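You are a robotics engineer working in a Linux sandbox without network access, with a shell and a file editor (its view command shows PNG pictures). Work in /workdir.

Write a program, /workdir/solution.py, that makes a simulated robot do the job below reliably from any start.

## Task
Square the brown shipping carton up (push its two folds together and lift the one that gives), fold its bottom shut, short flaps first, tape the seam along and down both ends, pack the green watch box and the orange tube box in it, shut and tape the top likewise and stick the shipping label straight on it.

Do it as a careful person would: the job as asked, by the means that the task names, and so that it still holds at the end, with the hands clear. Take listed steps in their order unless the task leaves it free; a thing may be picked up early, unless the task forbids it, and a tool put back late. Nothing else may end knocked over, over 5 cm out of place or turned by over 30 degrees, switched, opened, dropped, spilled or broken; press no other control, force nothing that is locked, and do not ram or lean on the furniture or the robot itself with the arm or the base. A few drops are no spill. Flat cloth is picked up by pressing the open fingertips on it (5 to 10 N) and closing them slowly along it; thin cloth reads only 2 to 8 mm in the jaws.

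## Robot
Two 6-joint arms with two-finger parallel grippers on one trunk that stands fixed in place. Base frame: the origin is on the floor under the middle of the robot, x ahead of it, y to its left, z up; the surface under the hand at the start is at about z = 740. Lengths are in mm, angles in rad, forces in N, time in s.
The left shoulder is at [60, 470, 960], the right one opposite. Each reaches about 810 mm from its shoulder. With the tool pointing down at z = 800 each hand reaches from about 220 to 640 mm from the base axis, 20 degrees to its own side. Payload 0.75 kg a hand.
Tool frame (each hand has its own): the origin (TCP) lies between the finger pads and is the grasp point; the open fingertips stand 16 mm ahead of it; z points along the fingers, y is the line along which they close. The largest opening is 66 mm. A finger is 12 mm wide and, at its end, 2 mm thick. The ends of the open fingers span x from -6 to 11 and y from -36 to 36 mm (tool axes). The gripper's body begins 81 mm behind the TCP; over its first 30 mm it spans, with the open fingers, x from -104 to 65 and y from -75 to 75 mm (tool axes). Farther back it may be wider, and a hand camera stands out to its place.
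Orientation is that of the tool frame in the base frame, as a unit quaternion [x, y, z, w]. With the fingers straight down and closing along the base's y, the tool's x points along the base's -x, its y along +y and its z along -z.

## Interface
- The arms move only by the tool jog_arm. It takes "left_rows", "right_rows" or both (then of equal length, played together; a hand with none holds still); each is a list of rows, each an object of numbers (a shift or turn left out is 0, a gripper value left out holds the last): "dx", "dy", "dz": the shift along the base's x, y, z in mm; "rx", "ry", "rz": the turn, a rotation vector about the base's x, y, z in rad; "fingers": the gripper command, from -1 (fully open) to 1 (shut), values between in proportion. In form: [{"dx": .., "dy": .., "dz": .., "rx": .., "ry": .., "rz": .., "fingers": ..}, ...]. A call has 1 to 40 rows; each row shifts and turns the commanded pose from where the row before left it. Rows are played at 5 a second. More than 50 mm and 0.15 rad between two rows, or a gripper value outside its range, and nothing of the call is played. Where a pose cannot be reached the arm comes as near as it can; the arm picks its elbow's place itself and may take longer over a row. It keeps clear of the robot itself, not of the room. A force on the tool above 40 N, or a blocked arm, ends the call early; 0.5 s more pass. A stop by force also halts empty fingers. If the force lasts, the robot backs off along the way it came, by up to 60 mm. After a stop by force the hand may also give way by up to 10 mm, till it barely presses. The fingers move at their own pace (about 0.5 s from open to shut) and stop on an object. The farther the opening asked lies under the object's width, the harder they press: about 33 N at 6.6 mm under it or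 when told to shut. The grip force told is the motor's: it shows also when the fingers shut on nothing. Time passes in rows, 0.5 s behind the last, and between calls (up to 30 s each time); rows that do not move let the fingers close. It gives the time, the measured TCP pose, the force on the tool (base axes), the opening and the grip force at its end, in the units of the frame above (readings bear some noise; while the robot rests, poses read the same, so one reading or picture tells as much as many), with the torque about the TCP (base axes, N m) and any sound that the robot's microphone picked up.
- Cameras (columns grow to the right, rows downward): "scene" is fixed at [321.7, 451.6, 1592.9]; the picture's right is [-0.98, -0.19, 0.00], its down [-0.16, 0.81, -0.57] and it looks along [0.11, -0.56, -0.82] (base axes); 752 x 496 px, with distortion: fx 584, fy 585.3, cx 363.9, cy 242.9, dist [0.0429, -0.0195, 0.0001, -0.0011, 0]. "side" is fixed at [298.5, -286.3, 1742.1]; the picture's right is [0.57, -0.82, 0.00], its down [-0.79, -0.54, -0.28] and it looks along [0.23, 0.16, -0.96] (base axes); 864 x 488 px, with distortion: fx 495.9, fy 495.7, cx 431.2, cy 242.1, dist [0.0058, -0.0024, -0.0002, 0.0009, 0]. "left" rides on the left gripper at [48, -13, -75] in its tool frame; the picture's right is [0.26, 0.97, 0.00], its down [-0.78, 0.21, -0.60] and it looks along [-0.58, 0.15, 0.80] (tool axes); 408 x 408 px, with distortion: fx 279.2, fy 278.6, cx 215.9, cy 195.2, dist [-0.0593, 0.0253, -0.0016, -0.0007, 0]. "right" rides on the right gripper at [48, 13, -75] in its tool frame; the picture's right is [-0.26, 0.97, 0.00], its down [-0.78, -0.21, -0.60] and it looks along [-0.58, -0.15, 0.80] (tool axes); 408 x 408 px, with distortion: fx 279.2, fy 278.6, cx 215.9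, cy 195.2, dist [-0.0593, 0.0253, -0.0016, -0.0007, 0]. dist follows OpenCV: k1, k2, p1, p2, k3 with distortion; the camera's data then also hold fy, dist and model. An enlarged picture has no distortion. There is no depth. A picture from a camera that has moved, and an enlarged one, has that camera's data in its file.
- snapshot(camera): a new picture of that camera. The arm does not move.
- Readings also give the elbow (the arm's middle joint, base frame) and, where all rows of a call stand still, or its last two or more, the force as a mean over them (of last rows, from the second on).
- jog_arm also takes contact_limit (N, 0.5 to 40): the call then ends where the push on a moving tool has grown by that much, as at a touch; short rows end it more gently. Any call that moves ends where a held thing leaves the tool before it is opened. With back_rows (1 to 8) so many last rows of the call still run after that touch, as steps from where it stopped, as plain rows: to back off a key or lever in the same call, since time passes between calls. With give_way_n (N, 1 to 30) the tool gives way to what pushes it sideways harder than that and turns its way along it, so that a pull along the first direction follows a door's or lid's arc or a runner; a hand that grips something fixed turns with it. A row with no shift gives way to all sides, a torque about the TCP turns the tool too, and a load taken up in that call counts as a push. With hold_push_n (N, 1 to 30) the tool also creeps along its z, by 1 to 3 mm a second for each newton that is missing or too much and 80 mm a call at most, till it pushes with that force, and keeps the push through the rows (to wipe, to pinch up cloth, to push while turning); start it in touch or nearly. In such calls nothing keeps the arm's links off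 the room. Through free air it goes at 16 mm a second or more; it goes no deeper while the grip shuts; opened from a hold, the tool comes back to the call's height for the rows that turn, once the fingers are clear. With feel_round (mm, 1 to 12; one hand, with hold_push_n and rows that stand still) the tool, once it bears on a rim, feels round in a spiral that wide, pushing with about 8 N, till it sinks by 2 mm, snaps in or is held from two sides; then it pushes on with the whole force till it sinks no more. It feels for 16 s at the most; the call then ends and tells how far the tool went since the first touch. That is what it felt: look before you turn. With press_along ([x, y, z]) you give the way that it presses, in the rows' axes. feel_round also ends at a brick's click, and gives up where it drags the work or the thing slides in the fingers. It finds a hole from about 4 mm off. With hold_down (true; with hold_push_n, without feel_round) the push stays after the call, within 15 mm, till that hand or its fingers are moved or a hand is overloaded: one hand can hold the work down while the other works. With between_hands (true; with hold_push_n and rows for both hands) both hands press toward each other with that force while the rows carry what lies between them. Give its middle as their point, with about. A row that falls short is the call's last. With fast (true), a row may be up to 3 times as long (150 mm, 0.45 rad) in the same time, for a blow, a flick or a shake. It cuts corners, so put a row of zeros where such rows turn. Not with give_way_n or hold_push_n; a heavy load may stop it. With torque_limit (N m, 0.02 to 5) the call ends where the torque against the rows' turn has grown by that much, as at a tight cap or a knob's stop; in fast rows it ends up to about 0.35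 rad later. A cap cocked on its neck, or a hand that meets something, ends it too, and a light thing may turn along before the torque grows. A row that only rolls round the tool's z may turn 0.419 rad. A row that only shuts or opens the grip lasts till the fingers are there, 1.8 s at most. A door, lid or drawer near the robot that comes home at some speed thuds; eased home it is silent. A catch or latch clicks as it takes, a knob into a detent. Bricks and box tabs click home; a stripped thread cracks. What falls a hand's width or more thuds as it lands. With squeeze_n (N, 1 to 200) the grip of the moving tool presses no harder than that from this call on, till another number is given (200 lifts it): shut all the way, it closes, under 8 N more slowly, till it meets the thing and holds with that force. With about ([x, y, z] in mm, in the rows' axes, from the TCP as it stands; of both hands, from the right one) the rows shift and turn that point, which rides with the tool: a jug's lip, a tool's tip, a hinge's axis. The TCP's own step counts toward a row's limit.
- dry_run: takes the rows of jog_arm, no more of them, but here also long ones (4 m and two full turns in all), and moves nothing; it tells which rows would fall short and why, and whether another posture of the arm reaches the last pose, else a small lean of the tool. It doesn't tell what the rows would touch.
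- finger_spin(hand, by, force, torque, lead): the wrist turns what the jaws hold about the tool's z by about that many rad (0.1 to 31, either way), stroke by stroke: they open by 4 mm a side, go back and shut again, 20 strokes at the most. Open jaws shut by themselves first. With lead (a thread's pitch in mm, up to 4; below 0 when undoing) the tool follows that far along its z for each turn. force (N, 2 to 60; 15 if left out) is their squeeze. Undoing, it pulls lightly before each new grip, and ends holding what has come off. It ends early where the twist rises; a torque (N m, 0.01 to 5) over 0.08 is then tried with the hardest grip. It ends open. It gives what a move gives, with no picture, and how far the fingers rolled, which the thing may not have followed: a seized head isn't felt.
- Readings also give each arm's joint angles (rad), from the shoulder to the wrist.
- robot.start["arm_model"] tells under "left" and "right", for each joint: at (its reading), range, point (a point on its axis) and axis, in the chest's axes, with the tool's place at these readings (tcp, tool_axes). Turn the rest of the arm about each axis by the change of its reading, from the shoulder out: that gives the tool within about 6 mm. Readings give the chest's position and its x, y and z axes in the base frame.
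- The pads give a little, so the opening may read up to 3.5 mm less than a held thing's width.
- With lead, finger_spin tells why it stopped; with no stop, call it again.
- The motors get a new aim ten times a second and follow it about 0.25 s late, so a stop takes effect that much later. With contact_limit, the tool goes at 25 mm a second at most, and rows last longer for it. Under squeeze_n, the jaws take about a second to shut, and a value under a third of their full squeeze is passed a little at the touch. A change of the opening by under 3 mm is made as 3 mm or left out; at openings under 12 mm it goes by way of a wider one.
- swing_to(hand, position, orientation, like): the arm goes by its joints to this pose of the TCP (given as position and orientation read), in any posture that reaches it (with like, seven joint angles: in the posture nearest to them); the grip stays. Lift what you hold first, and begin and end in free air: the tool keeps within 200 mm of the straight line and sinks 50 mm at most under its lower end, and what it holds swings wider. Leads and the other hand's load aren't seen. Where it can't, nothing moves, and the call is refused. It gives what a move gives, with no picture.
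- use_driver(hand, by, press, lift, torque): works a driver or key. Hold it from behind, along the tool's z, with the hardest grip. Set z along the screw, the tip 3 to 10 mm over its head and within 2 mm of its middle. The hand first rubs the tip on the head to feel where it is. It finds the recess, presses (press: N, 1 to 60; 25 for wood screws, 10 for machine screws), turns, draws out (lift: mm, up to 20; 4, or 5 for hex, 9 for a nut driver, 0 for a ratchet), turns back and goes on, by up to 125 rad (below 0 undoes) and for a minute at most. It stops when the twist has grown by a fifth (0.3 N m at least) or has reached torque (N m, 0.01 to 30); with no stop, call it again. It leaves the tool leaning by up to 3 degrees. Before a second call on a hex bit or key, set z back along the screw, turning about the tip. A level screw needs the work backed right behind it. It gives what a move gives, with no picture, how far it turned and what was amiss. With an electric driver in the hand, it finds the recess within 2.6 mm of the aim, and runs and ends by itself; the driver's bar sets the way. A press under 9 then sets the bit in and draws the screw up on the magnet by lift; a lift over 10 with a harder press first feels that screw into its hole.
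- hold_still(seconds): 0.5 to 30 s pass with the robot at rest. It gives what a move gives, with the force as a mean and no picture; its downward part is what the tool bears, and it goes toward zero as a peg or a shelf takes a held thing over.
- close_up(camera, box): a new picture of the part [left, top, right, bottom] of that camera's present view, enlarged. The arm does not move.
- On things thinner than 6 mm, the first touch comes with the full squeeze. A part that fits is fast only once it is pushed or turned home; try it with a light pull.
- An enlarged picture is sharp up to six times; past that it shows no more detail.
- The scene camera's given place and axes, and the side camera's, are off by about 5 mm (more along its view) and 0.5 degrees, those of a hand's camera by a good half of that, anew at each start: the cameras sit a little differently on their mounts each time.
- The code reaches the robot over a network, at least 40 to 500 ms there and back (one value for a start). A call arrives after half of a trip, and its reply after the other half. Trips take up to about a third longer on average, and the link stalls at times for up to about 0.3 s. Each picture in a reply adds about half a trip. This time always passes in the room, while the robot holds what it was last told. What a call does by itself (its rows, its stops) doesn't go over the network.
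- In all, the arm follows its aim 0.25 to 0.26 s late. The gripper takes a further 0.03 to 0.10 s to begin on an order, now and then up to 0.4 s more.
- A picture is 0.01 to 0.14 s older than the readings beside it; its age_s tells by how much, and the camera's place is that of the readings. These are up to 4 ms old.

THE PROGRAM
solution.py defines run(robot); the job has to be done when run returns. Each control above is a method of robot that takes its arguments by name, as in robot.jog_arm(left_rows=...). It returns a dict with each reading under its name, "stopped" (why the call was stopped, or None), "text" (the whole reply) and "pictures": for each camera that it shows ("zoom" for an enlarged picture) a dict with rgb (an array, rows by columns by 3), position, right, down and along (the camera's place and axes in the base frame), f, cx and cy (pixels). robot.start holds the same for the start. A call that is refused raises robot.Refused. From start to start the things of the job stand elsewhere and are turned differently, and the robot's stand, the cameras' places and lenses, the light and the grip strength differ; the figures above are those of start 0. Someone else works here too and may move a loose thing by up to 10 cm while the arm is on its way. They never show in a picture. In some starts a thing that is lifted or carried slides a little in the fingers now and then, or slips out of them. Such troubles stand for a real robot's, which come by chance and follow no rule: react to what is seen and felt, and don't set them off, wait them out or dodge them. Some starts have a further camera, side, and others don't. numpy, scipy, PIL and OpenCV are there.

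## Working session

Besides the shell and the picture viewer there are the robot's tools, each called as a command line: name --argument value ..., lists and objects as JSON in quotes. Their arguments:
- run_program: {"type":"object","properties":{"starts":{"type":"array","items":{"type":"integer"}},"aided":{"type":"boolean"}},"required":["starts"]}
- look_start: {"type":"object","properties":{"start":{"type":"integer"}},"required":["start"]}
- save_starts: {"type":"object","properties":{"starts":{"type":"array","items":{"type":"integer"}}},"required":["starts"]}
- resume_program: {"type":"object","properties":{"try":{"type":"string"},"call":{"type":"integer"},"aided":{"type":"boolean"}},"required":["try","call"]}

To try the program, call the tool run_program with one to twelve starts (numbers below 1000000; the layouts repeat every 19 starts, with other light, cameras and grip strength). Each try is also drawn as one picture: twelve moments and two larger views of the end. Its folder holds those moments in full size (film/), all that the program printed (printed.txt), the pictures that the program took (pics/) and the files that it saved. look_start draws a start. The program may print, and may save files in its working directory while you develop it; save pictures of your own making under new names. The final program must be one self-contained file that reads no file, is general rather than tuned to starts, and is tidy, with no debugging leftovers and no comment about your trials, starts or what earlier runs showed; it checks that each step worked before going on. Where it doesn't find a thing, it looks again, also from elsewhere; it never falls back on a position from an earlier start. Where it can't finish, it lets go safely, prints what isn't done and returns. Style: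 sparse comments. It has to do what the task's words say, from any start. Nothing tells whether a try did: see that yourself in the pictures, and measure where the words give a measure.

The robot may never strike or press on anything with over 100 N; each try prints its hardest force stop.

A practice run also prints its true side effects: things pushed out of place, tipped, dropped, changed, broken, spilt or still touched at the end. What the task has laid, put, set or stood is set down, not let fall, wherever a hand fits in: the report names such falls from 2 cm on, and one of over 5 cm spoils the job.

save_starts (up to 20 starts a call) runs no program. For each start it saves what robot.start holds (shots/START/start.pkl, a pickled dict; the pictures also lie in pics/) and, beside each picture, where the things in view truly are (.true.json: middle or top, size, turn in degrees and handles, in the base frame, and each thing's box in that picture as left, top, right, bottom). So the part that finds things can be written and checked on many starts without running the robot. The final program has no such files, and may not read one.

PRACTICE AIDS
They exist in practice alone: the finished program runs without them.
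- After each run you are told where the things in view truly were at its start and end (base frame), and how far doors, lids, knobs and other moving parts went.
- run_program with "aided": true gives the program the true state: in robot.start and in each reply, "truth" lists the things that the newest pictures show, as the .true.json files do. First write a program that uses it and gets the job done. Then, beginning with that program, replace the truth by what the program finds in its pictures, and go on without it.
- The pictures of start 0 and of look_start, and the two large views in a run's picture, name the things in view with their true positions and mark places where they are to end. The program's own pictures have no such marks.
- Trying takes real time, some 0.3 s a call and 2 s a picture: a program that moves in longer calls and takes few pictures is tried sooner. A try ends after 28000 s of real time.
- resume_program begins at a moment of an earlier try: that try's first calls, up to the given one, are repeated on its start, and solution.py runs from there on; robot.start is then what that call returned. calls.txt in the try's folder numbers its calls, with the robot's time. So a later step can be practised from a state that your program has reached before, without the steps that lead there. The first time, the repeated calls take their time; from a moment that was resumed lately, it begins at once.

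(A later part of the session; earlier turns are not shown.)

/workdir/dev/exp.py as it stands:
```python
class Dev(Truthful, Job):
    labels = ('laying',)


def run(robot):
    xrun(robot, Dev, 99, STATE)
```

```bash
cd /workdir && cat src/00_geo* src/25_things* src/50_hands* src/65_shut*
```

```text
import contextlib
import copy
import functools
import math
import re
import numpy as np
import cv2
from scipy.ndimage import map_coordinates
from scipy.optimize import least_squares
from scipy.sparse.csgraph import dijkstra
from scipy.spatial.transform import Rotation

TABLE = 740.0
X, Y, Z = np.eye(3)
HANDS = ('left', 'right')
OPEN, SHUT = -1.0, 1.0
rad = math.radians


class Trouble(Exception):
    pass


def vec(*a):
    return np.array(a, float)


def norm(v):
    return float(np.linalg.norm(v))


def unit(v):
    return np.asarray(v, float) / norm(v)


def rot(v):
    return cv2.Rodrigues(np.asarray(v, float))[0]


def unrot(R):
    return Rotation.from_matrix(R).as_rotvec()


def rot_y(a):
    c, s = math.cos(a), math.sin(a)
    return np.array([[c, 0, s], [0, 1, 0], [-s, 0, c]])


def rot_z(a):
    c, s = math.cos(a), math.sin(a)
    return np.array([[c, -s, 0], [s, c, 0], [0, 0, 1]])


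def wrap(a):
    return (a + math.pi) % (2 * math.pi) - math.pi


def frame(z, y):
    """Tool axes with the fingers along z, closing as nearly along y as they can."""
    z = unit(z)
    y = unit(np.asarray(y, float) - z * np.dot(y, z))
    return np.column_stack([np.cross(y, z), y, z])


def pointing(d, pitch):
    return unit(d) * math.cos(rad(pitch)) - Z * math.sin(rad(pitch))


def chisel(d, pitch, flip=1):
    """Tool axes that point along d, pitch degrees down, with one finger above the other."""
    return frame(pointing(d, pitch), flip * pointing(d, pitch - 90))


def fork(d, pitch, flip=1):
    """Likewise with the fingers side by side; unflipped, the hand's camera is underneath."""
    return frame(pointing(d, pitch), flip * np.cross(Z, unit(d)))


def with_point(tip, P, R):
    """The pose that has this point of the tool at P."""
    return P - R @ tip, R


class Camera:
    def __init__(self, pic):
        self.rgb = pic.get('rgb')
        self.pos = np.array(pic['position'], float)
        u, _, v = np.linalg.svd(np.column_stack([pic['right'], pic['down'], pic['along']]))
        self.R = u @ v
        self.K = np.array([[pic['f'], 0, pic['cx']], [0, pic.get('fy', pic['f']), pic['cy']], [0, 0, 1.0]])
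        self.dist = np.array(pic.get('dist', np.zeros(5)), float)

    def at(self, pos, R):
        c = Camera.__new__(Camera)
        c.__dict__.update(self.__dict__, pos=pos, R=R)
        return c

    def project(self, P):
        c = (np.asarray(P, float) - self.pos) @ self.R
        z = np.maximum(c[..., 2], 1e-3)
        x, y = np.clip(c[..., 0] / z, -3, 3), np.clip(c[..., 1] / z, -3, 3)
        k1, k2, p1, p2, k3 = self.dist
        r2 = np.minimum(x * x + y * y, 1.5)
        s = 1 + r2 * (k1 + r2 * (k2 + r2 * k3))
        u = x * s + 2 * p1 * x * y + p2 * (r2 + 2 * x * x)
        v = y * s + p1 * (r2 + 2 * y * y) + 2 * p2 * x * y
        return np.stack([u * self.K[0, 0] + self.K[0, 2], v * self.K[1, 1] + self.K[1, 2]], -1)

    def rays(self, uv):
        uv = np.asarray(uv, float)
        n = cv2.undistortPoints(uv.reshape(-1, 1, 2), self.K, self.dist).reshape(-1, 2)
        d = np.c_[n, np.ones(len(n))] @ self.R.T
        return (d / np.linalg.norm(d, axis=1, keepdims=True)).reshape(uv.shape[:-1] + (3,))

    def on_level(self, uv, z):
        d = self.rays(uv)
        return self.pos + d * ((z - self.pos[2]) / d[..., 2])[..., None]

    def inside(self, uv, margin=0):
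        h, w = self.rgb.shape[:2]
        return (uv.min(-1) >= margin) & (uv[..., 0] <= w - 1 - margin) & (uv[..., 1] <= h - 1 - margin)


LONG, SHORT, HEIGHT, FLAP, CARD = 210.0, 150.0, 106.0, 76.0, 3.5
SPAN = LONG + SHORT
FAR, LEFT, NEAR, RIGHT = range(4)


class Carton:
    """The opened carton. Its frame lies in the middle of the upper rim, x along the seam. Flap angles: 0 straight, 90 shut."""

    def __init__(self, p, R, skew=0.0, upper=(0, 0, 0, 0), lower=(0, 0, 0, 0)):
        self.p, self.R, self.skew = np.array(p, float), R, skew
        self.upper, self.lower = np.array(upper, float), np.array(lower, float)

    def but(self, **changes):
        return Carton(**{**self.__dict__, **changes})

    @property
    def yaw(self):
        return math.atan2(self.R[1, 0], self.R[0, 0])

    @property
    def pose(self):
        return vec(*self.p[:2], self.yaw)

    def moved(self, pose):
        return self.but(p=vec(*pose[:2], self.p[2]), R=rot_z(pose[2]))

    def solid(self):
        return block(self.at(0, 0, 2 - HEIGHT / 2), self.R, (LONG + 12, SHORT + 12, HEIGHT + 14))

    def at(self, *P):
        return self.p + self.R @ vec(*P)

    def heading(self, degrees):
        return self.R @ rot_z(rad(degrees))[:, 0]

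    def hinge(self, side):
        """The middle of a wall's upper crease, its direction, the wall's outward normal and half its length."""
        across = self.heading(90 - self.skew)
        arms = [self.R[:, 0] * LONG / 2, across * SHORT / 2, -self.R[:, 0] * LONG / 2, -across * SHORT / 2]
        along = unit(arms[(side + 1) % 4])
        return self.p + arms[side] - self.R[:, 2] * 4 * (side % 2 == 0), along, np.cross(along, self.R[:, 2]), norm(arms[(side + 1) % 4])

    def on_flap(self, side, angle, r, aside=0.0, off=CARD):
        """The point r from the crease and off from the inner face, and the flap's outward normal."""
        p, along, out, _ = self.hinge(side)
        c, s = math.cos(rad(angle)), math.sin(rad(angle))
        normal = c * out + s * self.R[:, 2]
        return p + r * (c * self.R[:, 2] - s * out) + aside * along + off * normal, normal

    def panels(self):
        """Solids for the four walls, the upper flaps and the lower flaps."""
        walls, flaps, up = [], [[], []], self.R[:, 2]
        for side in range(4):
            p, along, out, half = self.hinge(side)
            tall = HEIGHT - 8 * (side % 2 == 0)
            walls.append(block(p + (CARD * out - tall * up) / 2, frame(up, out), (2 * half, CARD, tall)))
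            for end, angle, crease, way in ((0, self.upper[side], p, up), (1, self.lower[side], p - tall * up, -up)):
                c, s = math.cos(rad(angle)), math.sin(rad(angle))
                d, normal = c * way - s * out, c * out + s * way
                flaps[end].append(block(crease + (FLAP * d + CARD * normal) / 2, frame(d, normal), (2 * half - 7, CARD, FLAP)))
        return np.concatenate(walls + flaps[0] + flaps[1])


# The tape gun in its own frame: lying on its side, x from the handle to the roller, z up.
ROLLER, ROLLER_RADIUS = vec(141.5, -50.5, 0), 12.0
GUN = solids(corners((-153, -27), (-30, -6), (-18, 18)), corners((-20, 90), (-47, 63), (-29, 29)), corners((90, 153), (-62, -20), (-29, 27)))

GOODS = {'green': vec(90, 55, 42), 'orange': vec(105, 38, 38)}
LABEL, FEEDER, BOARD = vec(114, 76), vec(118, 120, 75), vec(190, 160, 9)


def leaflet_solids(half=210):
    return solids(*[corners((x, 97), (-half, half), (0, z)) for x, z in ((-96, 50), (-63, 120), (-17, 190), (30, 265))])


TIP = vec(0, 0, 16)
WORK = grid((300, 580), (-380, 20), TABLE + 40, 57)
WEDGE = 33  # degrees between a finger's pad and its back


class Hands:
    """Moves that keep clear of the known things."""

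    def __init__(self, robot):
        self.rig = Rig(robot)
        self.left, self.right = self.rig.left, self.rig.right
        self.things, self.poses, self.floors, self.grey = {}, {}, {}, {}
        self.rng = np.random.default_rng(0)
        self.carton = self.carried = None
        self.tried, self.retrying = set(), False

    def around(self, arm, without=(), extra=()):
        parts = [solids()] + [s for name, s in self.things.items() if name not in without] + list(extra)
        if self.carton and 'carton' not in without:
            parts.append(self.carton.panels())
        if 'arm' not in without:
            parts.append(arm_solids(self.other(arm)))
        return np.concatenate(parts)

    def rate(self, arm, way, things, opening=None, skip=0, enough=20, at_end=solids()):
        """How much room a way leaves, in mm or the like, and the posture to begin it in."""
        q, room = arm.posture(way)
        if room < 0:
            return -100 + room, q
        qs = [q]
        for pose in way[1:]:
            qs.append(arm.solve(*pose, qs[-1])[0])
        return min(enough, 150 * room, clearance(arm, qs, things, opening, skip).min(), clearance(arm, qs[-1:], at_end, np.ravel(opening)[-1])[0]), q

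    def best(self, arm, way_for, options, things, **how):
        """The earliest option whose way leaves ample room, else the roomiest: the room, the option, its way and its posture."""
        best, top = None, -1e9
        for i, option in enumerate(options):
            way = way_for(*option)
            room, q = self.rate(arm, way, things, **how)
            score = room - 0.1 * i - 5 * (q[4] < 0) - 0.3 * abs(q - arm.goal_q).sum()
            if score > top:
                best, top = (room, option, way, q), score
            if top >= how.get('enough', 20) - 1 - 0.1 * i:
                break
        return best

    def choose(self, arm, way_for, options, things, least=2, **how):
        best = self.best(arm, way_for, options, things, **how)
        self.chosen(arm, way_for, best)
        if best[0] < least:
            raise Trouble('the %s hand has no room' % arm.name)
        return best[1:]

    def chosen(self, arm, way_for, best):
        pass

    def other(self, arm):
        return self.left if arm is self.right else self.right

    def travel(self, arm, q, grip=None):
        for _ in range(3):
            if arm.q[2] < 0.25:  # rows cannot steer a stretched arm
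                arm.resync()
                self.rig.swing(arm, arm.q + vec(0, -0.3, 0.45, 0, -0.15, 0))
            opening, things = arm.opening if grip is None else max(arm.opening, 33 * (1 - grip)), self.around(arm)
            way = next(filter(None, (find_way(arm, arm.goal_q, q, things, opening, margin) for margin in (28, 18, 10))), None)
            if way is None:
                raise Trouble('no free way for the %s hand' % arm.name)
            why = self.rig.sweep(arm, way, grip)
            if not why and abs(arm.q - q).max() < 0.2:
                return
            if why and why != 'out of reach':
                break
        raise Trouble('the %s hand was held up (%s)' % (arm.name, why))

    def hold(self, arm, parts):
        p, R = arm.pose
        arm.take(placed(parts, -R.T @ p, R.T))

    def leave(self, arm, *shifts, grip=None, step=15):
        """Takes the load off and draws the hand away, nearer to its shoulder where it would be out of reach."""
        p, R = arm.goal
        way, home = [], unit((arm.shoulder - p) * (1, 1, 0))
        for d in shifts:
            way.append(next(((p + d + k * home, R) for k in range(0, 60, 4) if arm.solve(p + d + k * home, R)[1] > 0.005), (p, R)))
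        self.rig.move({arm: way}, None if grip is None else {arm: grip}, {arm: 0 * Z}, step=step)

    def share(self, name, points, postures={}):
        """How many of the points a camera would see."""
        rig = self.rig
        if name in HANDS:
            arm = rig.arms[name]
            cam = arm.lens.at(*arm.camera(postures.get(arm, arm.q)))
        else:
            cam = rig.corrected(name, rig.fixed[name])
        parts = np.concatenate([in_sight(arm, cam, postures.get(arm, arm.q)) for arm in rig.arms.values()])
        return np.mean(cam.inside(cam.project(points), 5) & ~hidden(cam.pos, points, parts))

    def park(self, arm, grip=None):
        """Out of the other arm's way and of the fixed cameras' sight."""
        postures = [arm.solve(vec(x, y * arm.side, z), fork(X, 90), vec(0, 0, 1.5, 0, 1.5, 0))[0]
                    for x, y, z in ((300, 380, 1080), (260, 300, 1120), (300, 560, 1080), (240, 700, 1100))]
        worth = [sum(self.share(name, WORK, {arm: q}) for name in self.rig.fixed) - 0.04 * i for i, q in enumerate(postures)]
        q = postures[np.argmax(worth)]
        if abs(q - arm.goal_q).max() > 0.01:
            self.travel(arm, q, grip)


ACROSS, ASIDE = (-8, -22), (8, 50)  # where the left fingertip holds the shut flaps, before and after the first tape is on


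class Shutting(Squaring):
    on_seam = False

    def crease(self, bend, sides):
        """Bends flaps in or out; sides: arm -> side. The back of a finger bears on the flap's edge, so the push is nearly upright."""
        rig, box = self.rig, self.carton
        sense, slope, beyond, ways = np.sign(bend), 15, 24, {}
        angles = np.r_[np.linspace(0, sense * min(abs(bend), 90 - slope), 7), np.linspace(90, bend, 4) if bend > 90 else []]
        for arm, side in sides.items():
            _, along, out, _ = box.hinge(side)

            def fold(lean, flip, aside):
                way, R0 = [], rot(rad(lean) * pointing(sense * out, slope - 90)) @ chisel(sense * out, WEDGE + slope, flip)
                R1 = rot(rad(0.7 * lean) * out) @ chisel(out, 90, flip)
                ahead = R0 @ vec(0, flip * math.sin(rad(WEDGE)), math.cos(rad(WEDGE))) * beyond
                for a in sense * np.maximum(sense * angles, sense * box.upper[side]):
                    past = max(0, a - 90 + slope)
                    edge = box.on_flap(side, a, FLAP, aside, CARD * (sense > 0))[0]
                    way.append(with_point(vec(0, -2 * flip, 16), edge + rot(-rad(past) * along) @ ahead, rot(past / 50 * unrot(R1 @ R0.T)) @ R0))
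                return [(way[0][0] + 20 * Z, R0)] + way

            sign = -1 if side == NEAR else 1
            options = [(sign * l, f, sign * y) for l in (0, 15, 30, -15) for y in (0, -12, 12, -24) for f in (1, -1)]
            others = np.delete(box.panels(), [side, 4 + side], 0)
            _, ways[arm], q = self.choose(arm, fold, options, self.around(arm, ('carton',), [others]), -4, opening=0)
            arm.tip = TIP
            self.travel(arm, q, SHUT)
        self.carton_still_there()
        rig.settle(*sides)
        rig.move({arm: way[1:2] for arm, way in ways.items()}, step=7)
        for i, a in enumerate(angles):
            rig.move({arm: [way[1 + i]] for arm, way in ways.items()}, loads=dict.fromkeys(sides, -np.interp(abs(a), (22, 50), (22, 4)) * Z), step=5, rest=2 * (i == 0))
            self.note('fold %d' % a)
        rig.move({arm: way[-2:-5:-1] for arm, way in ways.items()}, loads=dict.fromkeys(sides, 0 * Z), step=12)
        for arm, side in sides.items():
            self.leave(arm, 30 * Z, 70 * Z)
            box.upper[side] = 0.55 * (bend - 11 * sense)
        box.skew *= 0.4
        self.note('creased')

    def nip(self, side):
        """Squeezes a folded short flap against its wall."""
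        rig, right, box = self.rig, self.right, self.carton
        hinge, along, out, _ = box.hinge(side)
        right.tip = TIP

        def straddle(lean, flip, aside):
            R = rot(rad(lean) * out) @ frame(-Z, flip * out)
            return [with_point(TIP, hinge + aside * along + x * out + z * Z, R) for x, z in ((-20, 55), (-22, -34), (-3, -34))]

        sign = 1 if side == FAR else -1
        options = [(sign * l, f, sign * y) for l in (18, 26, 10, 0) for y in (0, -12, 12) for f in (1, -1)]
        others = np.delete(box.panels(), [side, 4 + side], 0)
        option, way, q = self.choose(right, straddle, options, self.around(right, ('carton',), [others]), -4, opening=[65, 65, 14])
        self.travel(right, q, OPEN)
        self.carton_still_there()
        rig.settle(right)
        rig.move({right: way[1:2]}, loads={right: -3 * Z}, step=10)
        self.note('astride')
        if right.point[2] > box.p[2] - 20:
            raise Trouble('a finger landed on the wall')
        for t in (0.33, 0.66, 1):
            rig.move({right: [(way[1][0] + t * (way[2][0] - way[1][0]), None)]}, {right: 1 - (65 - 53 * t) / 33}, step=4, squeeze_n=14, rest=2)
            self.note('nip %.1f' % t)
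        rig.move({right: way[1:2]}, {right: OPEN}, {right: 0 * Z}, step=8, squeeze_n=200)
        rig.move({right: way[:1]}, step=15)
        box.upper[side] = 92
        self.note('nipped')

    def fold_long_flaps(self):
        """The hands push the long flaps against each other, so that the carton stays put."""
        rig, left, right, box = self.rig, self.left, self.right, self.carton
        sides, r = {left: LEFT, right: RIGHT}, 54
        start = box.upper[[LEFT, RIGHT]]
        even = max(45, start.max())
        bends = np.linspace(0, even - start.min(), 9)
        angles = np.vstack([np.minimum(start + bends[:, None], even), np.linspace((even, even), (90, 90), 5)[1:]]).T
        ways, loads = {}, {}
        for (arm, side), turning in zip(sides.items(), angles):
            sign = 1 if arm is left else -1

            def push(heading, flip):
                way = [with_point(TIP, box.on_flap(side, a, r, 8 if arm is left else 22, CARD + off)[0],
                                  chisel(box.heading(-sign * (90 - heading)), np.clip(a + 48, 8, 35 if arm is left else 42), flip))
                       for a, off in [(turning[0], 22)] + [(a, 1) for a in turning]]
                return way + [self.pressing(x, y, up, 35, heading, flip) for x, y in (ACROSS, ASIDE) for up in (0, 20) if arm is left]

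            option, ways[arm], q = self.choose(arm, push, [(h, f) for h in ((12, 25, 0) if arm is left else (0, -12, 12)) for f in (1, -1)],
                                               self.around(arm, ('carton', 'arm')), opening=0)
            loads[arm] = [-box.on_flap(side, a, 0)[1] * min(260, 20 + 7 * (a - turning[0])) / r for a in turning]
            arm.tip = TIP
            self.travel(arm, q, SHUT)
            if arm is left:
                self.holding = option
        self.carton_still_there()
        rig.settle(left, right)
        for i in range(len(angles[0])):
            rig.move({arm: [way[1 + i]] for arm, way in ways.items()}, loads={arm: f[i] for arm, f in loads.items()}, step=8)
            self.note('fold %d %d' % tuple(angles[:, i]))
        rig.move({left: [(None, None)], right: [(None, None)]}, loads={left: -6 * Z, right: -10 * Z}, rest=2)
        box.upper[:] = 90
        self.note('folded')
        if max(left.point[2], right.point[2]) > box.p[2] + 22:
            raise Trouble('the long flaps did not go down')

    def pressing(self, x, y, up, pitch, heading, flip):
        return with_point(TIP, self.carton.at(x, y, CARD + 2 + up), chisel(self.carton.heading(heading - 90), pitch, flip))

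    def hold_seam(self):
        """The back of the left finger slides across the seam and holds both flaps."""
        way = [self.pressing(ACROSS[0], y, up, pitch, *self.holding) for y, up, pitch in ((15, 9, 28), (ACROSS[1], 9, 28), (ACROSS[1], 0, 35))]
        self.rig.move({self.left: way}, loads={self.left: [-3 * Z, -3 * Z, -14 * Z]}, step=6, rest=2)
        self.on_seam = True
        self.note('palm')
        if self.left.opening > 0.8:
            raise Trouble('a finger caught in the seam')
        self.leave(self.right, 20 * Z, 60 * Z - 60 * self.carton.R[:, 1])
        self.see_carton(self.right)
        if self.carton.upper.min() < 72:
            raise Trouble('the flaps are not shut')

    def release_seam(self):
        """The finger rolls onto its tip first, since lifted flat it may cling to the card."""
        left, self.on_seam = self.left, False
        x, y, _ = (left.point - self.carton.p) @ self.carton.R
        pitch = next((a for a in range(58, 35, -3) if left.solve(*self.pressing(x, y, 25, a, *self.holding))[1] > 0.02), 35)
        self.rig.move({left: [self.pressing(x, y, up, pitch, *self.holding) for up in (0, 25)]}, loads={left: [-8 * Z, 0 * Z]}, step=8, turn=0.07)
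        self.leave(left, 50 * Z + 40 * Y)

    def fold_short_flap(self, side):
        """Bent far enough, the flap stays lying flat."""
        right = self.right
        if self.carton.upper[side] < 48:
            self.bring_carton(self.place, 20)
            self.crease(125, {right: side})
            self.see_carton(right)
        if 40 < self.carton.upper[side] < 82:
            self.nip(side)
            self.see_carton(right)
        if self.carton.upper[side] < 76:
            raise Trouble('a short flap does not lie flat')

    def splay(self):
        """Both long flaps at once, so that the carton does not tip."""
        if self.carton.upper[[LEFT, RIGHT]].max() > -22:
            self.crease(-80, {self.left: LEFT, self.right: RIGHT})
            self.park(self.left)
            self.see_carton(self.right)
        if self.carton.upper[[LEFT, RIGHT]].max() > -18:
            raise Trouble('the long flaps do not stay apart')
```

```bash
cd /workdir; cat dev/tapes.py; cat dev/short.py; cat dev/mk.sh; ls; ls runs 2>/dev/null | tail -30
```

```text
import glob,re,sys
# one line per taping: true roller y along the way, sounds
for d in sorted(glob.glob('/workdir/runs/%s*'%sys.argv[1])):
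    L=open(d+'/log.txt').read().split('\n'); line=''; snd=''; stage=''
    for a,b in zip(L,L[1:]):
        if a.startswith('== '): stage=a.split()[1]
        if a.startswith('  NOTE heard'): snd+=''.join({'rip':'*','snap':'S','thud':'T'}[w] for w in re.findall('rip|snap|thud',a))
        if a.startswith('TROUBLE'): 
            if line: print(d[-2:],stage,line,'!!',a[8:50]); line=''
        if a.startswith('  TAPE'): print(d[-2:],stage,line,'OK' if 'True' in a else 'FALSE'); line=''
        if 'off in gun' in b:
            tag=a.split(' t=')[0].strip()
            g=lambda k,s=b:[float(x) for x in re.search(k+r' \[(.*?)\]',s)[1].split()]
            R=re.search(r' R \[(.*?)\]',a); ro=g('roller')
            Ry=float(R[1].split()[1]) if R else 0
            if tag=='gun': snd=''; line+='|'
            elif tag.startswith('70 ') or tag in('aside','after') or tag.startswith('-100 '): line+='%s %s:%d/%d '%(snd,tag.split()[0][:4],Ry,ro[1]); snd=''
            elif tag.startswith('-116 -12') : line+='%s n:%d/%d,%d '%(snd,Ry,ro[1],ro[2]); snd=''
            elif tag=='near leg': line+='%s end:%d,%d '%(snd,ro[1],ro[2]); snd=''
import glob,re,sys
# short.py RUN [from-regex]: compact log with the gun's state
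for d in sorted(glob.glob('/workdir/runs/%s*'%(sys.argv[1] or sorted(glob.glob('/workdir/runs/*'))[-1].split('/')[-1][:3]))):
    L=open(d+'/log.txt').read().split('\n'); print('##',d.split('/')[-1]); snd=''
    for a,b in zip(L,L[1:]):
        if a.startswith('  NOTE heard'): snd+=''.join({'rip':'*','snap':'S','thud':'THUD'}[w] for w in re.findall('rip|snap|thud',a))
        if re.search('TROUBLE|GAVE|TAPE|stopped|^==',a): print(a[:130])
        if a.startswith('  match gun'): m=a[14:29]
        if 'off in gun' in b:
            g=lambda k,s=b:' '.join(re.search(k+r' \[(.*?)\]',s)[1].split())
            R=re.search(r' R \[(.*?)\]',a)
            if len(sys.argv)<3 or re.search(sys.argv[2],a): print('%-4s %-11s R[%s] true[%s] turn[%s] T[%s] op %s'%(snd,a.split(' t=')[0].strip(),' '.join(R[1].split()) if R else m,g('roller'),g('turn'),g('T'),re.search(r'op \S+ (\S+)',a)[1])); snd=''
#!/bin/bash
# mk.sh [run-dir-prefix stage]   (embeds the checkpoint after that stage)
cd /workdir; cat src/[0-8]*.py dev/xlib.py dev/xjob.py > solution.py
python3 - "$@" >> solution.py <<'P'
import sys,glob,pickle,zlib
a=sys.argv[1:]
if len(a)>1:
    d=sorted(glob.glob('/workdir/runs/%s'%a[0]) or glob.glob('/workdir/runs/%s*'%a[0]))[-1]; b=open(d+'/ck%02d.pkl'%int(a[1]),'rb').read()
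    print('STATE =',repr(b)); s=pickle.loads(zlib.decompress(b)); sys.stderr.write('resume %s call %d after %s\n'%(d.split('/')[-1],s['n'],s['done'][-1]))
else: print('STATE = None')
P
cat dev/exp.py >> solution.py; python3 -m py_compile solution.py
__pycache__
dev
pics
runs
shots
solution.py
src
src_074
start0
v
064_start48
065_start44
066_start44
067_start55
068_start55
069_start55
070_start55
071_start55
072_start55
073_start55
074_start57
074_start58
074_start59
074_start60
074_start61
074_start62
074_start63
074_start64
074_start65
074_start66
074_start67
074_start68
075_start57
075_start58
075_start59
075_start61
075_start62
075_start64
075_start65
075_start67
```

```bash
cd /workdir && cat dev/xjob.py | cut -c1-260; cat dev/exp.py; cat dev/lg; cat src/90_run.py
```

```text
class Counting:
    def __init__(self, robot, n=0):
        self.robot, self.n, self.start, self.Refused = robot, n, robot.start, robot.Refused

    def __getattr__(self, name):
        f = getattr(self.robot, name)
        def call(**k):
            self.n += 1
            return f(**k)
        return call


def tblock(t, grow=0):
    return block(vec(*t['centre']), rot_z(rad(t['yaw'])), vec(*t['size']) + grow)


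class Truthful:
    def note(self, tag=''):
        c = self.true_carton(False)
        loc = (lambda a: (a.point - c.p) @ c.R) if c else (lambda a: a.point)
        if SIM: return
        print('%-10s t=%.0f' % (tag, self.rig.last['time_s']), *[v for a in (self.left, self.right) if not c or norm(loc(a)) < 330 for v in (a.name[0].upper(), np.round(loc(a)).astype(int), np.round(a.force).astype(int))], 'op %.1f %.1f' % (self.left.opening, 
              *((np.round(c.p).astype(int), 'yaw %.0f tilt %.0f skew %.0f' % (np.degrees(np.arctan2(c.R[1, 0], c.R[0, 0])), np.degrees(np.arccos(c.R[2, 2])), c.skew), np.round(np.nan_to_num(c.upper, nan=999)).astype(int), np.round(np.nan_to_num(c.lower, nan=99
        if tag in ('gripped', 'lifted', 'low', 'set', 'packed') and c:
            print('      ', *[v for n in ('green watch box', 'orange tube box') if n in TR for v in (n[:5], np.round((vec(*TR[n]['centre']) - c.p) @ c.R), TR[n]['yaw'], TR[n]['tilt'])], 'op', self.left.opening, self.rig.last['left_grip_force'])
        if tag in getattr(self, 'labels', ()):
            arm = self.left
            self.rig.zoom('scene', self.carton.at(0, 30, 20), 130)
            t = TR.get('shipping label'); print('      label', t and {k: t[k] for k in ('centre', 'yaw', 'tilt', 'size', 'foot_top_z') if k in t}, t and c and np.round((vec(*t['centre']) - c.p) @ c.R), arm.opening)
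        if tag in getattr(self, 'shots', ()):
            self.rig.look('scene')
        if tag in getattr(self, 'zooms', ()):
            for n in self.rig.fixed: self.rig.zoom(n, self.carton.p, 190)
        if self.right.weight[0] and 'handles' in TR.get('red tape gun', {}) and c:
            p, R = self.right.pose; G = R @ GUN_HOLD.T; t = TR['red tape gun']; c0 = vec(*t['centre'])
            turn = np.cross(unit(G @ vec(-93.4, -17, 0)), unit(vec(*t['handles'][0]) - c0)); roller = c0 + rot(turn) @ G @ ROLLER
            print('      roller', np.round((roller - c.p) @ c.R).astype(int), 'off in gun', np.round((roller - p - G @ (ROLLER - GUN_GRIP)) @ G).astype(int), 'turn', np.round(np.degrees(turn @ G), 1), 'T', np.round(self.rig.last['right_torque'], 1))

    def chosen(self, arm, way_for, best):
        print('  choose', arm.name, getattr(way_for, 'func', way_for).__name__, 'room %.1f' % best[0], tuple(getattr(o, '__name__', o) for o in best[1]), best[3])
        if best[0] < 8:
            things, how = self.asked; q = best[3]; T = things(*best[1]) if callable(things) else things
            for i, pose in enumerate(best[2]):
                q, room = arm.solve(*pose, q); parts = arm_solids(arm, q, np.broadcast_to(how.get('opening'), len(best[2]))[i]); k = how.get('skip', 0)
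                g = gaps(parts[k:], T); h = gaps(parts[:-2], TRUNK) - 10; j = gaps(T, parts[k:]).argmin()
                if min(g.min(), h.min(), 150 * room, 150 * (abs(q[4]) - 0.25)) < best[0] + 4 or room < 0:
                    print('     pose', i, pose[0], 'q', q, 'room %.2f' % room, 'part', g.argmin() + k, 'gap %.1f' % g.min(), 'to', T[j, :8].mean(0), 'trunk', h.argmin(), '%.1f' % h.min())

    def choose(self, arm, way_for, options, things, least=2, **how):
        self.asked = things, how
        return super().choose(arm, way_for, options, things, least, **how)

    def true_carton(self, look=True):
        if SIM: return self.carton
        if look:
            self.rig.look('scene')
        t = lambda n, k: vec(*TR['carton ' + n][k])
        try:
            f, b = vec(*TR['carton']['centre']), t('back wall', 'centre')
            down = unit(t('left wall', 'axis')); ex = unit(t('left wall', 'pivot') - t('back wall', 'pivot'))
        except KeyError:
            return None
        a = lambda n: TR.get('carton ' + n + ' flap', {}).get('now', np.nan)
        bottom, top = ([a(w + ' ' + e) for w in ('left', 'front', 'right', 'back')] for e in ('bottom', 'top'))
        if abs(down[2]) < 0.7: return None
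        R = frame(down, np.cross(down, ex)); skew = 90 - ang('left wall')
        if down[2] < 0:
            R = R * (-1, 1, -1); skew = -skew
            bottom, top = [[v[2], v[1], v[0], v[3]] for v in (top, bottom)]
        return Carton((f + b) / 2 + 53 * R[:, 2], R, skew, bottom, top)

    def dump(self, tag, views, **more):
        self.dumps = getattr(self, 'dumps', 0) + 1
        if not SIM: pickle.dump(dict(views=pack_views(views), TR=TR, things=self.things, poses=self.poses, **more), open('d%03d_%s.pkl' % (self.dumps, tag), 'wb'))

    def matched(self, name, views, pose, clear, shown, like):
        t = true_pose(name); sym = 180 if name in GOODS else 360
        print('  match %-7s' % name, np.round(pose[:2]).astype(int), '%4.0f' % np.degrees(pose[2]), 'views %d clear %.2f shown %.1f like %.2f' % (len(views), clear, shown, like),
              '' if t is None else 'err %s %.0f' % (np.round(pose[:2] - t[:2]).astype(int), (np.degrees(pose[2] - t[2]) + sym / 2) % sym - sym / 2))
        self.dump(name, views, pose=pose)

    def adjust(self, pose, sights):
        pose, mis = super().adjust(pose, sights)
        print('  calib', [n[0] for n, _, _ in sights], np.round(mis, 1).tolist())
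        if 'carton left wall' in TR or 'carton' in TR:
            GAUGE[:] = np.zeros(3), 0.0
            TR.update({n: gauged(t) for n, t in RAW.items()}); t = true_flat()
            GAUGE[1] = wrap(pose[2] - t[2]); GAUGE[0] = np.r_[pose[:2] - rot_z(GAUGE[1])[:2, :2] @ t[:2], 0]
            TR.update({n: gauged(t) for n, t in RAW.items()})
            print('  gauge', pose[:2] - t[:2], np.degrees(GAUGE[1]).round(2))
        return pose, mis

    def see_raised_flap(self):
        if SIM:
            self.n_flap = getattr(self, 'n_flap', -44) + 44; return min(self.n_flap, int(ARGS[0]) if ARGS else 44)
        a = super().see_raised_flap(); pose = self.poses['flat']
        print('  flap', a, 'true', -TR.get('carton back bottom flap', {}).get('now', 0))
        self.dump('flap', self.seen, pose=pose)
        return a

    def recover(self, why):
        print('TROUBLE', why); self.note('trouble')
        if SIM: raise why
        return super().recover(why)

    def planned(self, what):
        print('  planned', what)

    def survey(self):
        if not SIM:
            super().survey(); print('  edge', self.edge); return
        self.edge = LAYOUT['edge']; self.floors = dict(green=9, orange=9)
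        self.things = {'table': solids(corners((180, 1100), (-900, 900), (300, TABLE)))}
        for n, p in LAYOUT['poses'].items(): self.lay(n, p)
        self.park(self.left); self.park(self.right)

    def still_there(self, name, within=9):
        return self.poses[name] if SIM else super().still_there(name, within)

    def find(self, name, arm, first=0, distance=340):
        if not SIM: return super().find(name, arm, first, distance)
        self.lay(name, self.poses[name])
        if first: self.watch(arm, self.things[name][:, :8].reshape(-1, 3), distance)
        return self.poses[name]

    def carton_still_there(self):
        if not SIM: super().carton_still_there()

    def label_askew(self):
        return 0 if SIM else super().label_askew()

    def begin_tape(self):
        if SIM: self.rig.sounds = type('L', (list,), dict(clear=lambda s: None))(['rip'])
        r = super().begin_tape()
        if not r: print('  TAPE not begun')
        return r

    def along_seam(self):
        r = super().along_seam()
        if not r: print('  TAPE seam not heard')
        return r or SIM

    def down_near_wall(self):
        return super().down_near_wall() or SIM

    def see_inside(self, name):
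        if SIM: return vec(0, -12, 0)
        spot = super().see_inside(name); print('  inside', name, spot); return spot

    def see_carton(self, arm, bends=True):
        if SIM: return self.watch(arm, self.carton_points(), 400)
        prior, ok = self.carton, True
        try:
            super().see_carton(arm, bends)
        except Trouble:
            if not (CRUTCH and self.true_carton(False)): raise
            ok = False
        c = self.true_carton(False)
        if c:
            c.upper = np.where(np.isnan(c.upper), self.carton.upper, c.upper)
            if not ok or norm((c.pose - self.carton.pose) * (1, 1, 100)) > 7 or abs(c.upper - self.carton.upper).max() > 14 or abs(c.skew - self.carton.skew) > 5:
                print('  VISION FAIL')
                if CRUTCH: self.carton = prior.moved(c.pose).but(skew=c.skew, upper=c.upper)
        self.note('seen')

    def fitted(self, box, clear, shown, arm):
        c = self.true_carton(False)
        print('  fit%s views %d clear %.2f shown %.1f' % (' ' if arm else '?', len(self.seen), clear, shown),
              *(('err', np.round(box.p - c.p).astype(int), '%.0f skew %.0f' % (np.degrees(wrap(box.yaw - c.yaw)), box.skew - c.skew), np.round(np.nan_to_num(box.upper - c.upper)).astype(int)) if c else (box.pose, box.skew, box.upper)))
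        self.dump('carton', self.seen, prior=self.carton.__dict__, true=c and c.__dict__, arm=bool(arm))

    def taped(self, *what):
        print('  TAPE', what)


CRUTCH = False
SIM = NO_SIDE = False


def freeze(v):
    if isinstance(v, Carton): return ('Carton', v.__dict__)
    if isinstance(v, Camera): return ('Camera', {k: x for k, x in v.__dict__.items() if k not in ('rgb', 'given')}, v.rgb.shape)
    if isinstance(v, Arm): return ('Arm', v.name)
    if isinstance(v, tuple) and v and isinstance(v[0], Arm): return None
    return v


def thaw(v, rig):
    if isinstance(v, tuple) and v and isinstance(v[0], str):
        if v[0] == 'Carton': return Carton(**v[1])
        if v[0] == 'Arm': return rig.arms[v[1]]
        if v[0] == 'Camera':
            cam = Camera.__new__(Camera); cam.__dict__.update(v[1]); cam.rgb = np.zeros(v[2], np.uint8); return cam
    return v


def xrun(robot, cls, stages, state=None):
    """Runs the stages, with a checkpoint after each."""
    if NO_SIDE and 'side' in robot.start.get('pictures', {}): del robot.start['pictures']['side']
    robot = Counting(robot)
    job = cls(robot); rig = job.rig; JOBS.append(job)
    done = []
    if state:
        d = pickle.loads(zlib.decompress(state))
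        robot.n, done = d['n'], d['done']
        RAW.update(d['RAW']); GAUGE[:] = d['GAUGE']; TR.update({n: gauged(t) for n, t in RAW.items()})
        for h, a in rig.arms.items():
            a.__dict__.update({k: thaw(v, rig) for k, v in d['arms'][h].items()}); a.read(robot.start) if not SIM else None
        rig.fixed_err = d['fixed_err']; rig.fixed = {n: thaw(c, rig) for n, c in d['fixed'].items()}
        for k, v in d['job'].items(): setattr(job, k, thaw(v, rig))
        if SIM:
            for a in rig.arms.values(): robot.robot.sync(a)
    rig.heard(robot.start)
    for i, (name, step) in enumerate(job.steps()[:stages]):
        if i < len(done): continue
        print('==', i, name, 't=%.0f' % rig.last['time_s'], 'calls', robot.n, 'cpu %.0f' % time.process_time())
        try:
            job.persist(step)
        except Trouble as e:
            print('GAVE UP', e); job.note('trouble')
            if SIM: raise
            return job
        done.append(name)
        plain = {k: freeze(v) for k, v in job.__dict__.items() if k not in ('rig', 'left', 'right', 'shots', 'asked', 'seen')}
        d = dict(n=robot.n, done=done, RAW=RAW, GAUGE=GAUGE, arms={h: {k: freeze(v) for k, v in a.__dict__.items()} for h, a in rig.arms.items()}, fixed_err=rig.fixed_err, job=plain,
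                 fixed={n: freeze(c) for n, c in rig.fixed.items()})
        open('ck%02d.pkl' % i, 'wb').write(zlib.compress(pickle.dumps(d)))
    print('== end t=%.0f' % rig.last['time_s'], 'calls', robot.n, 'cpu %.0f' % time.process_time())
    return job
class Dev(Truthful, Job):
    labels = ('laying',)


def run(robot):
    xrun(robot, Dev, 99, STATE)
#!/bin/bash
# lg [run prefix] [grep pattern]
r=${1:-$(ls /workdir/runs | tail -1 | cut -c1-3)}
for d in $(ls -dv /workdir/runs/${r}*); do echo "#### $(basename $d)"; grep -E "${2:-.}" $d/log.txt; grep -A12 Traceback $d/printed.txt | tail -8; done


def run(robot):
    job = Job(robot)
    steps = job.steps()
    for i, (_, step) in enumerate(steps):
        try:
            job.persist(step)
        except Exception as why:
            job.give_up()
            print('Stopped: %s. Not done: %s.' % (why, '; '.join(name for name, _ in steps[i:])))
            return
    print('The carton is packed, taped and labelled.')
```

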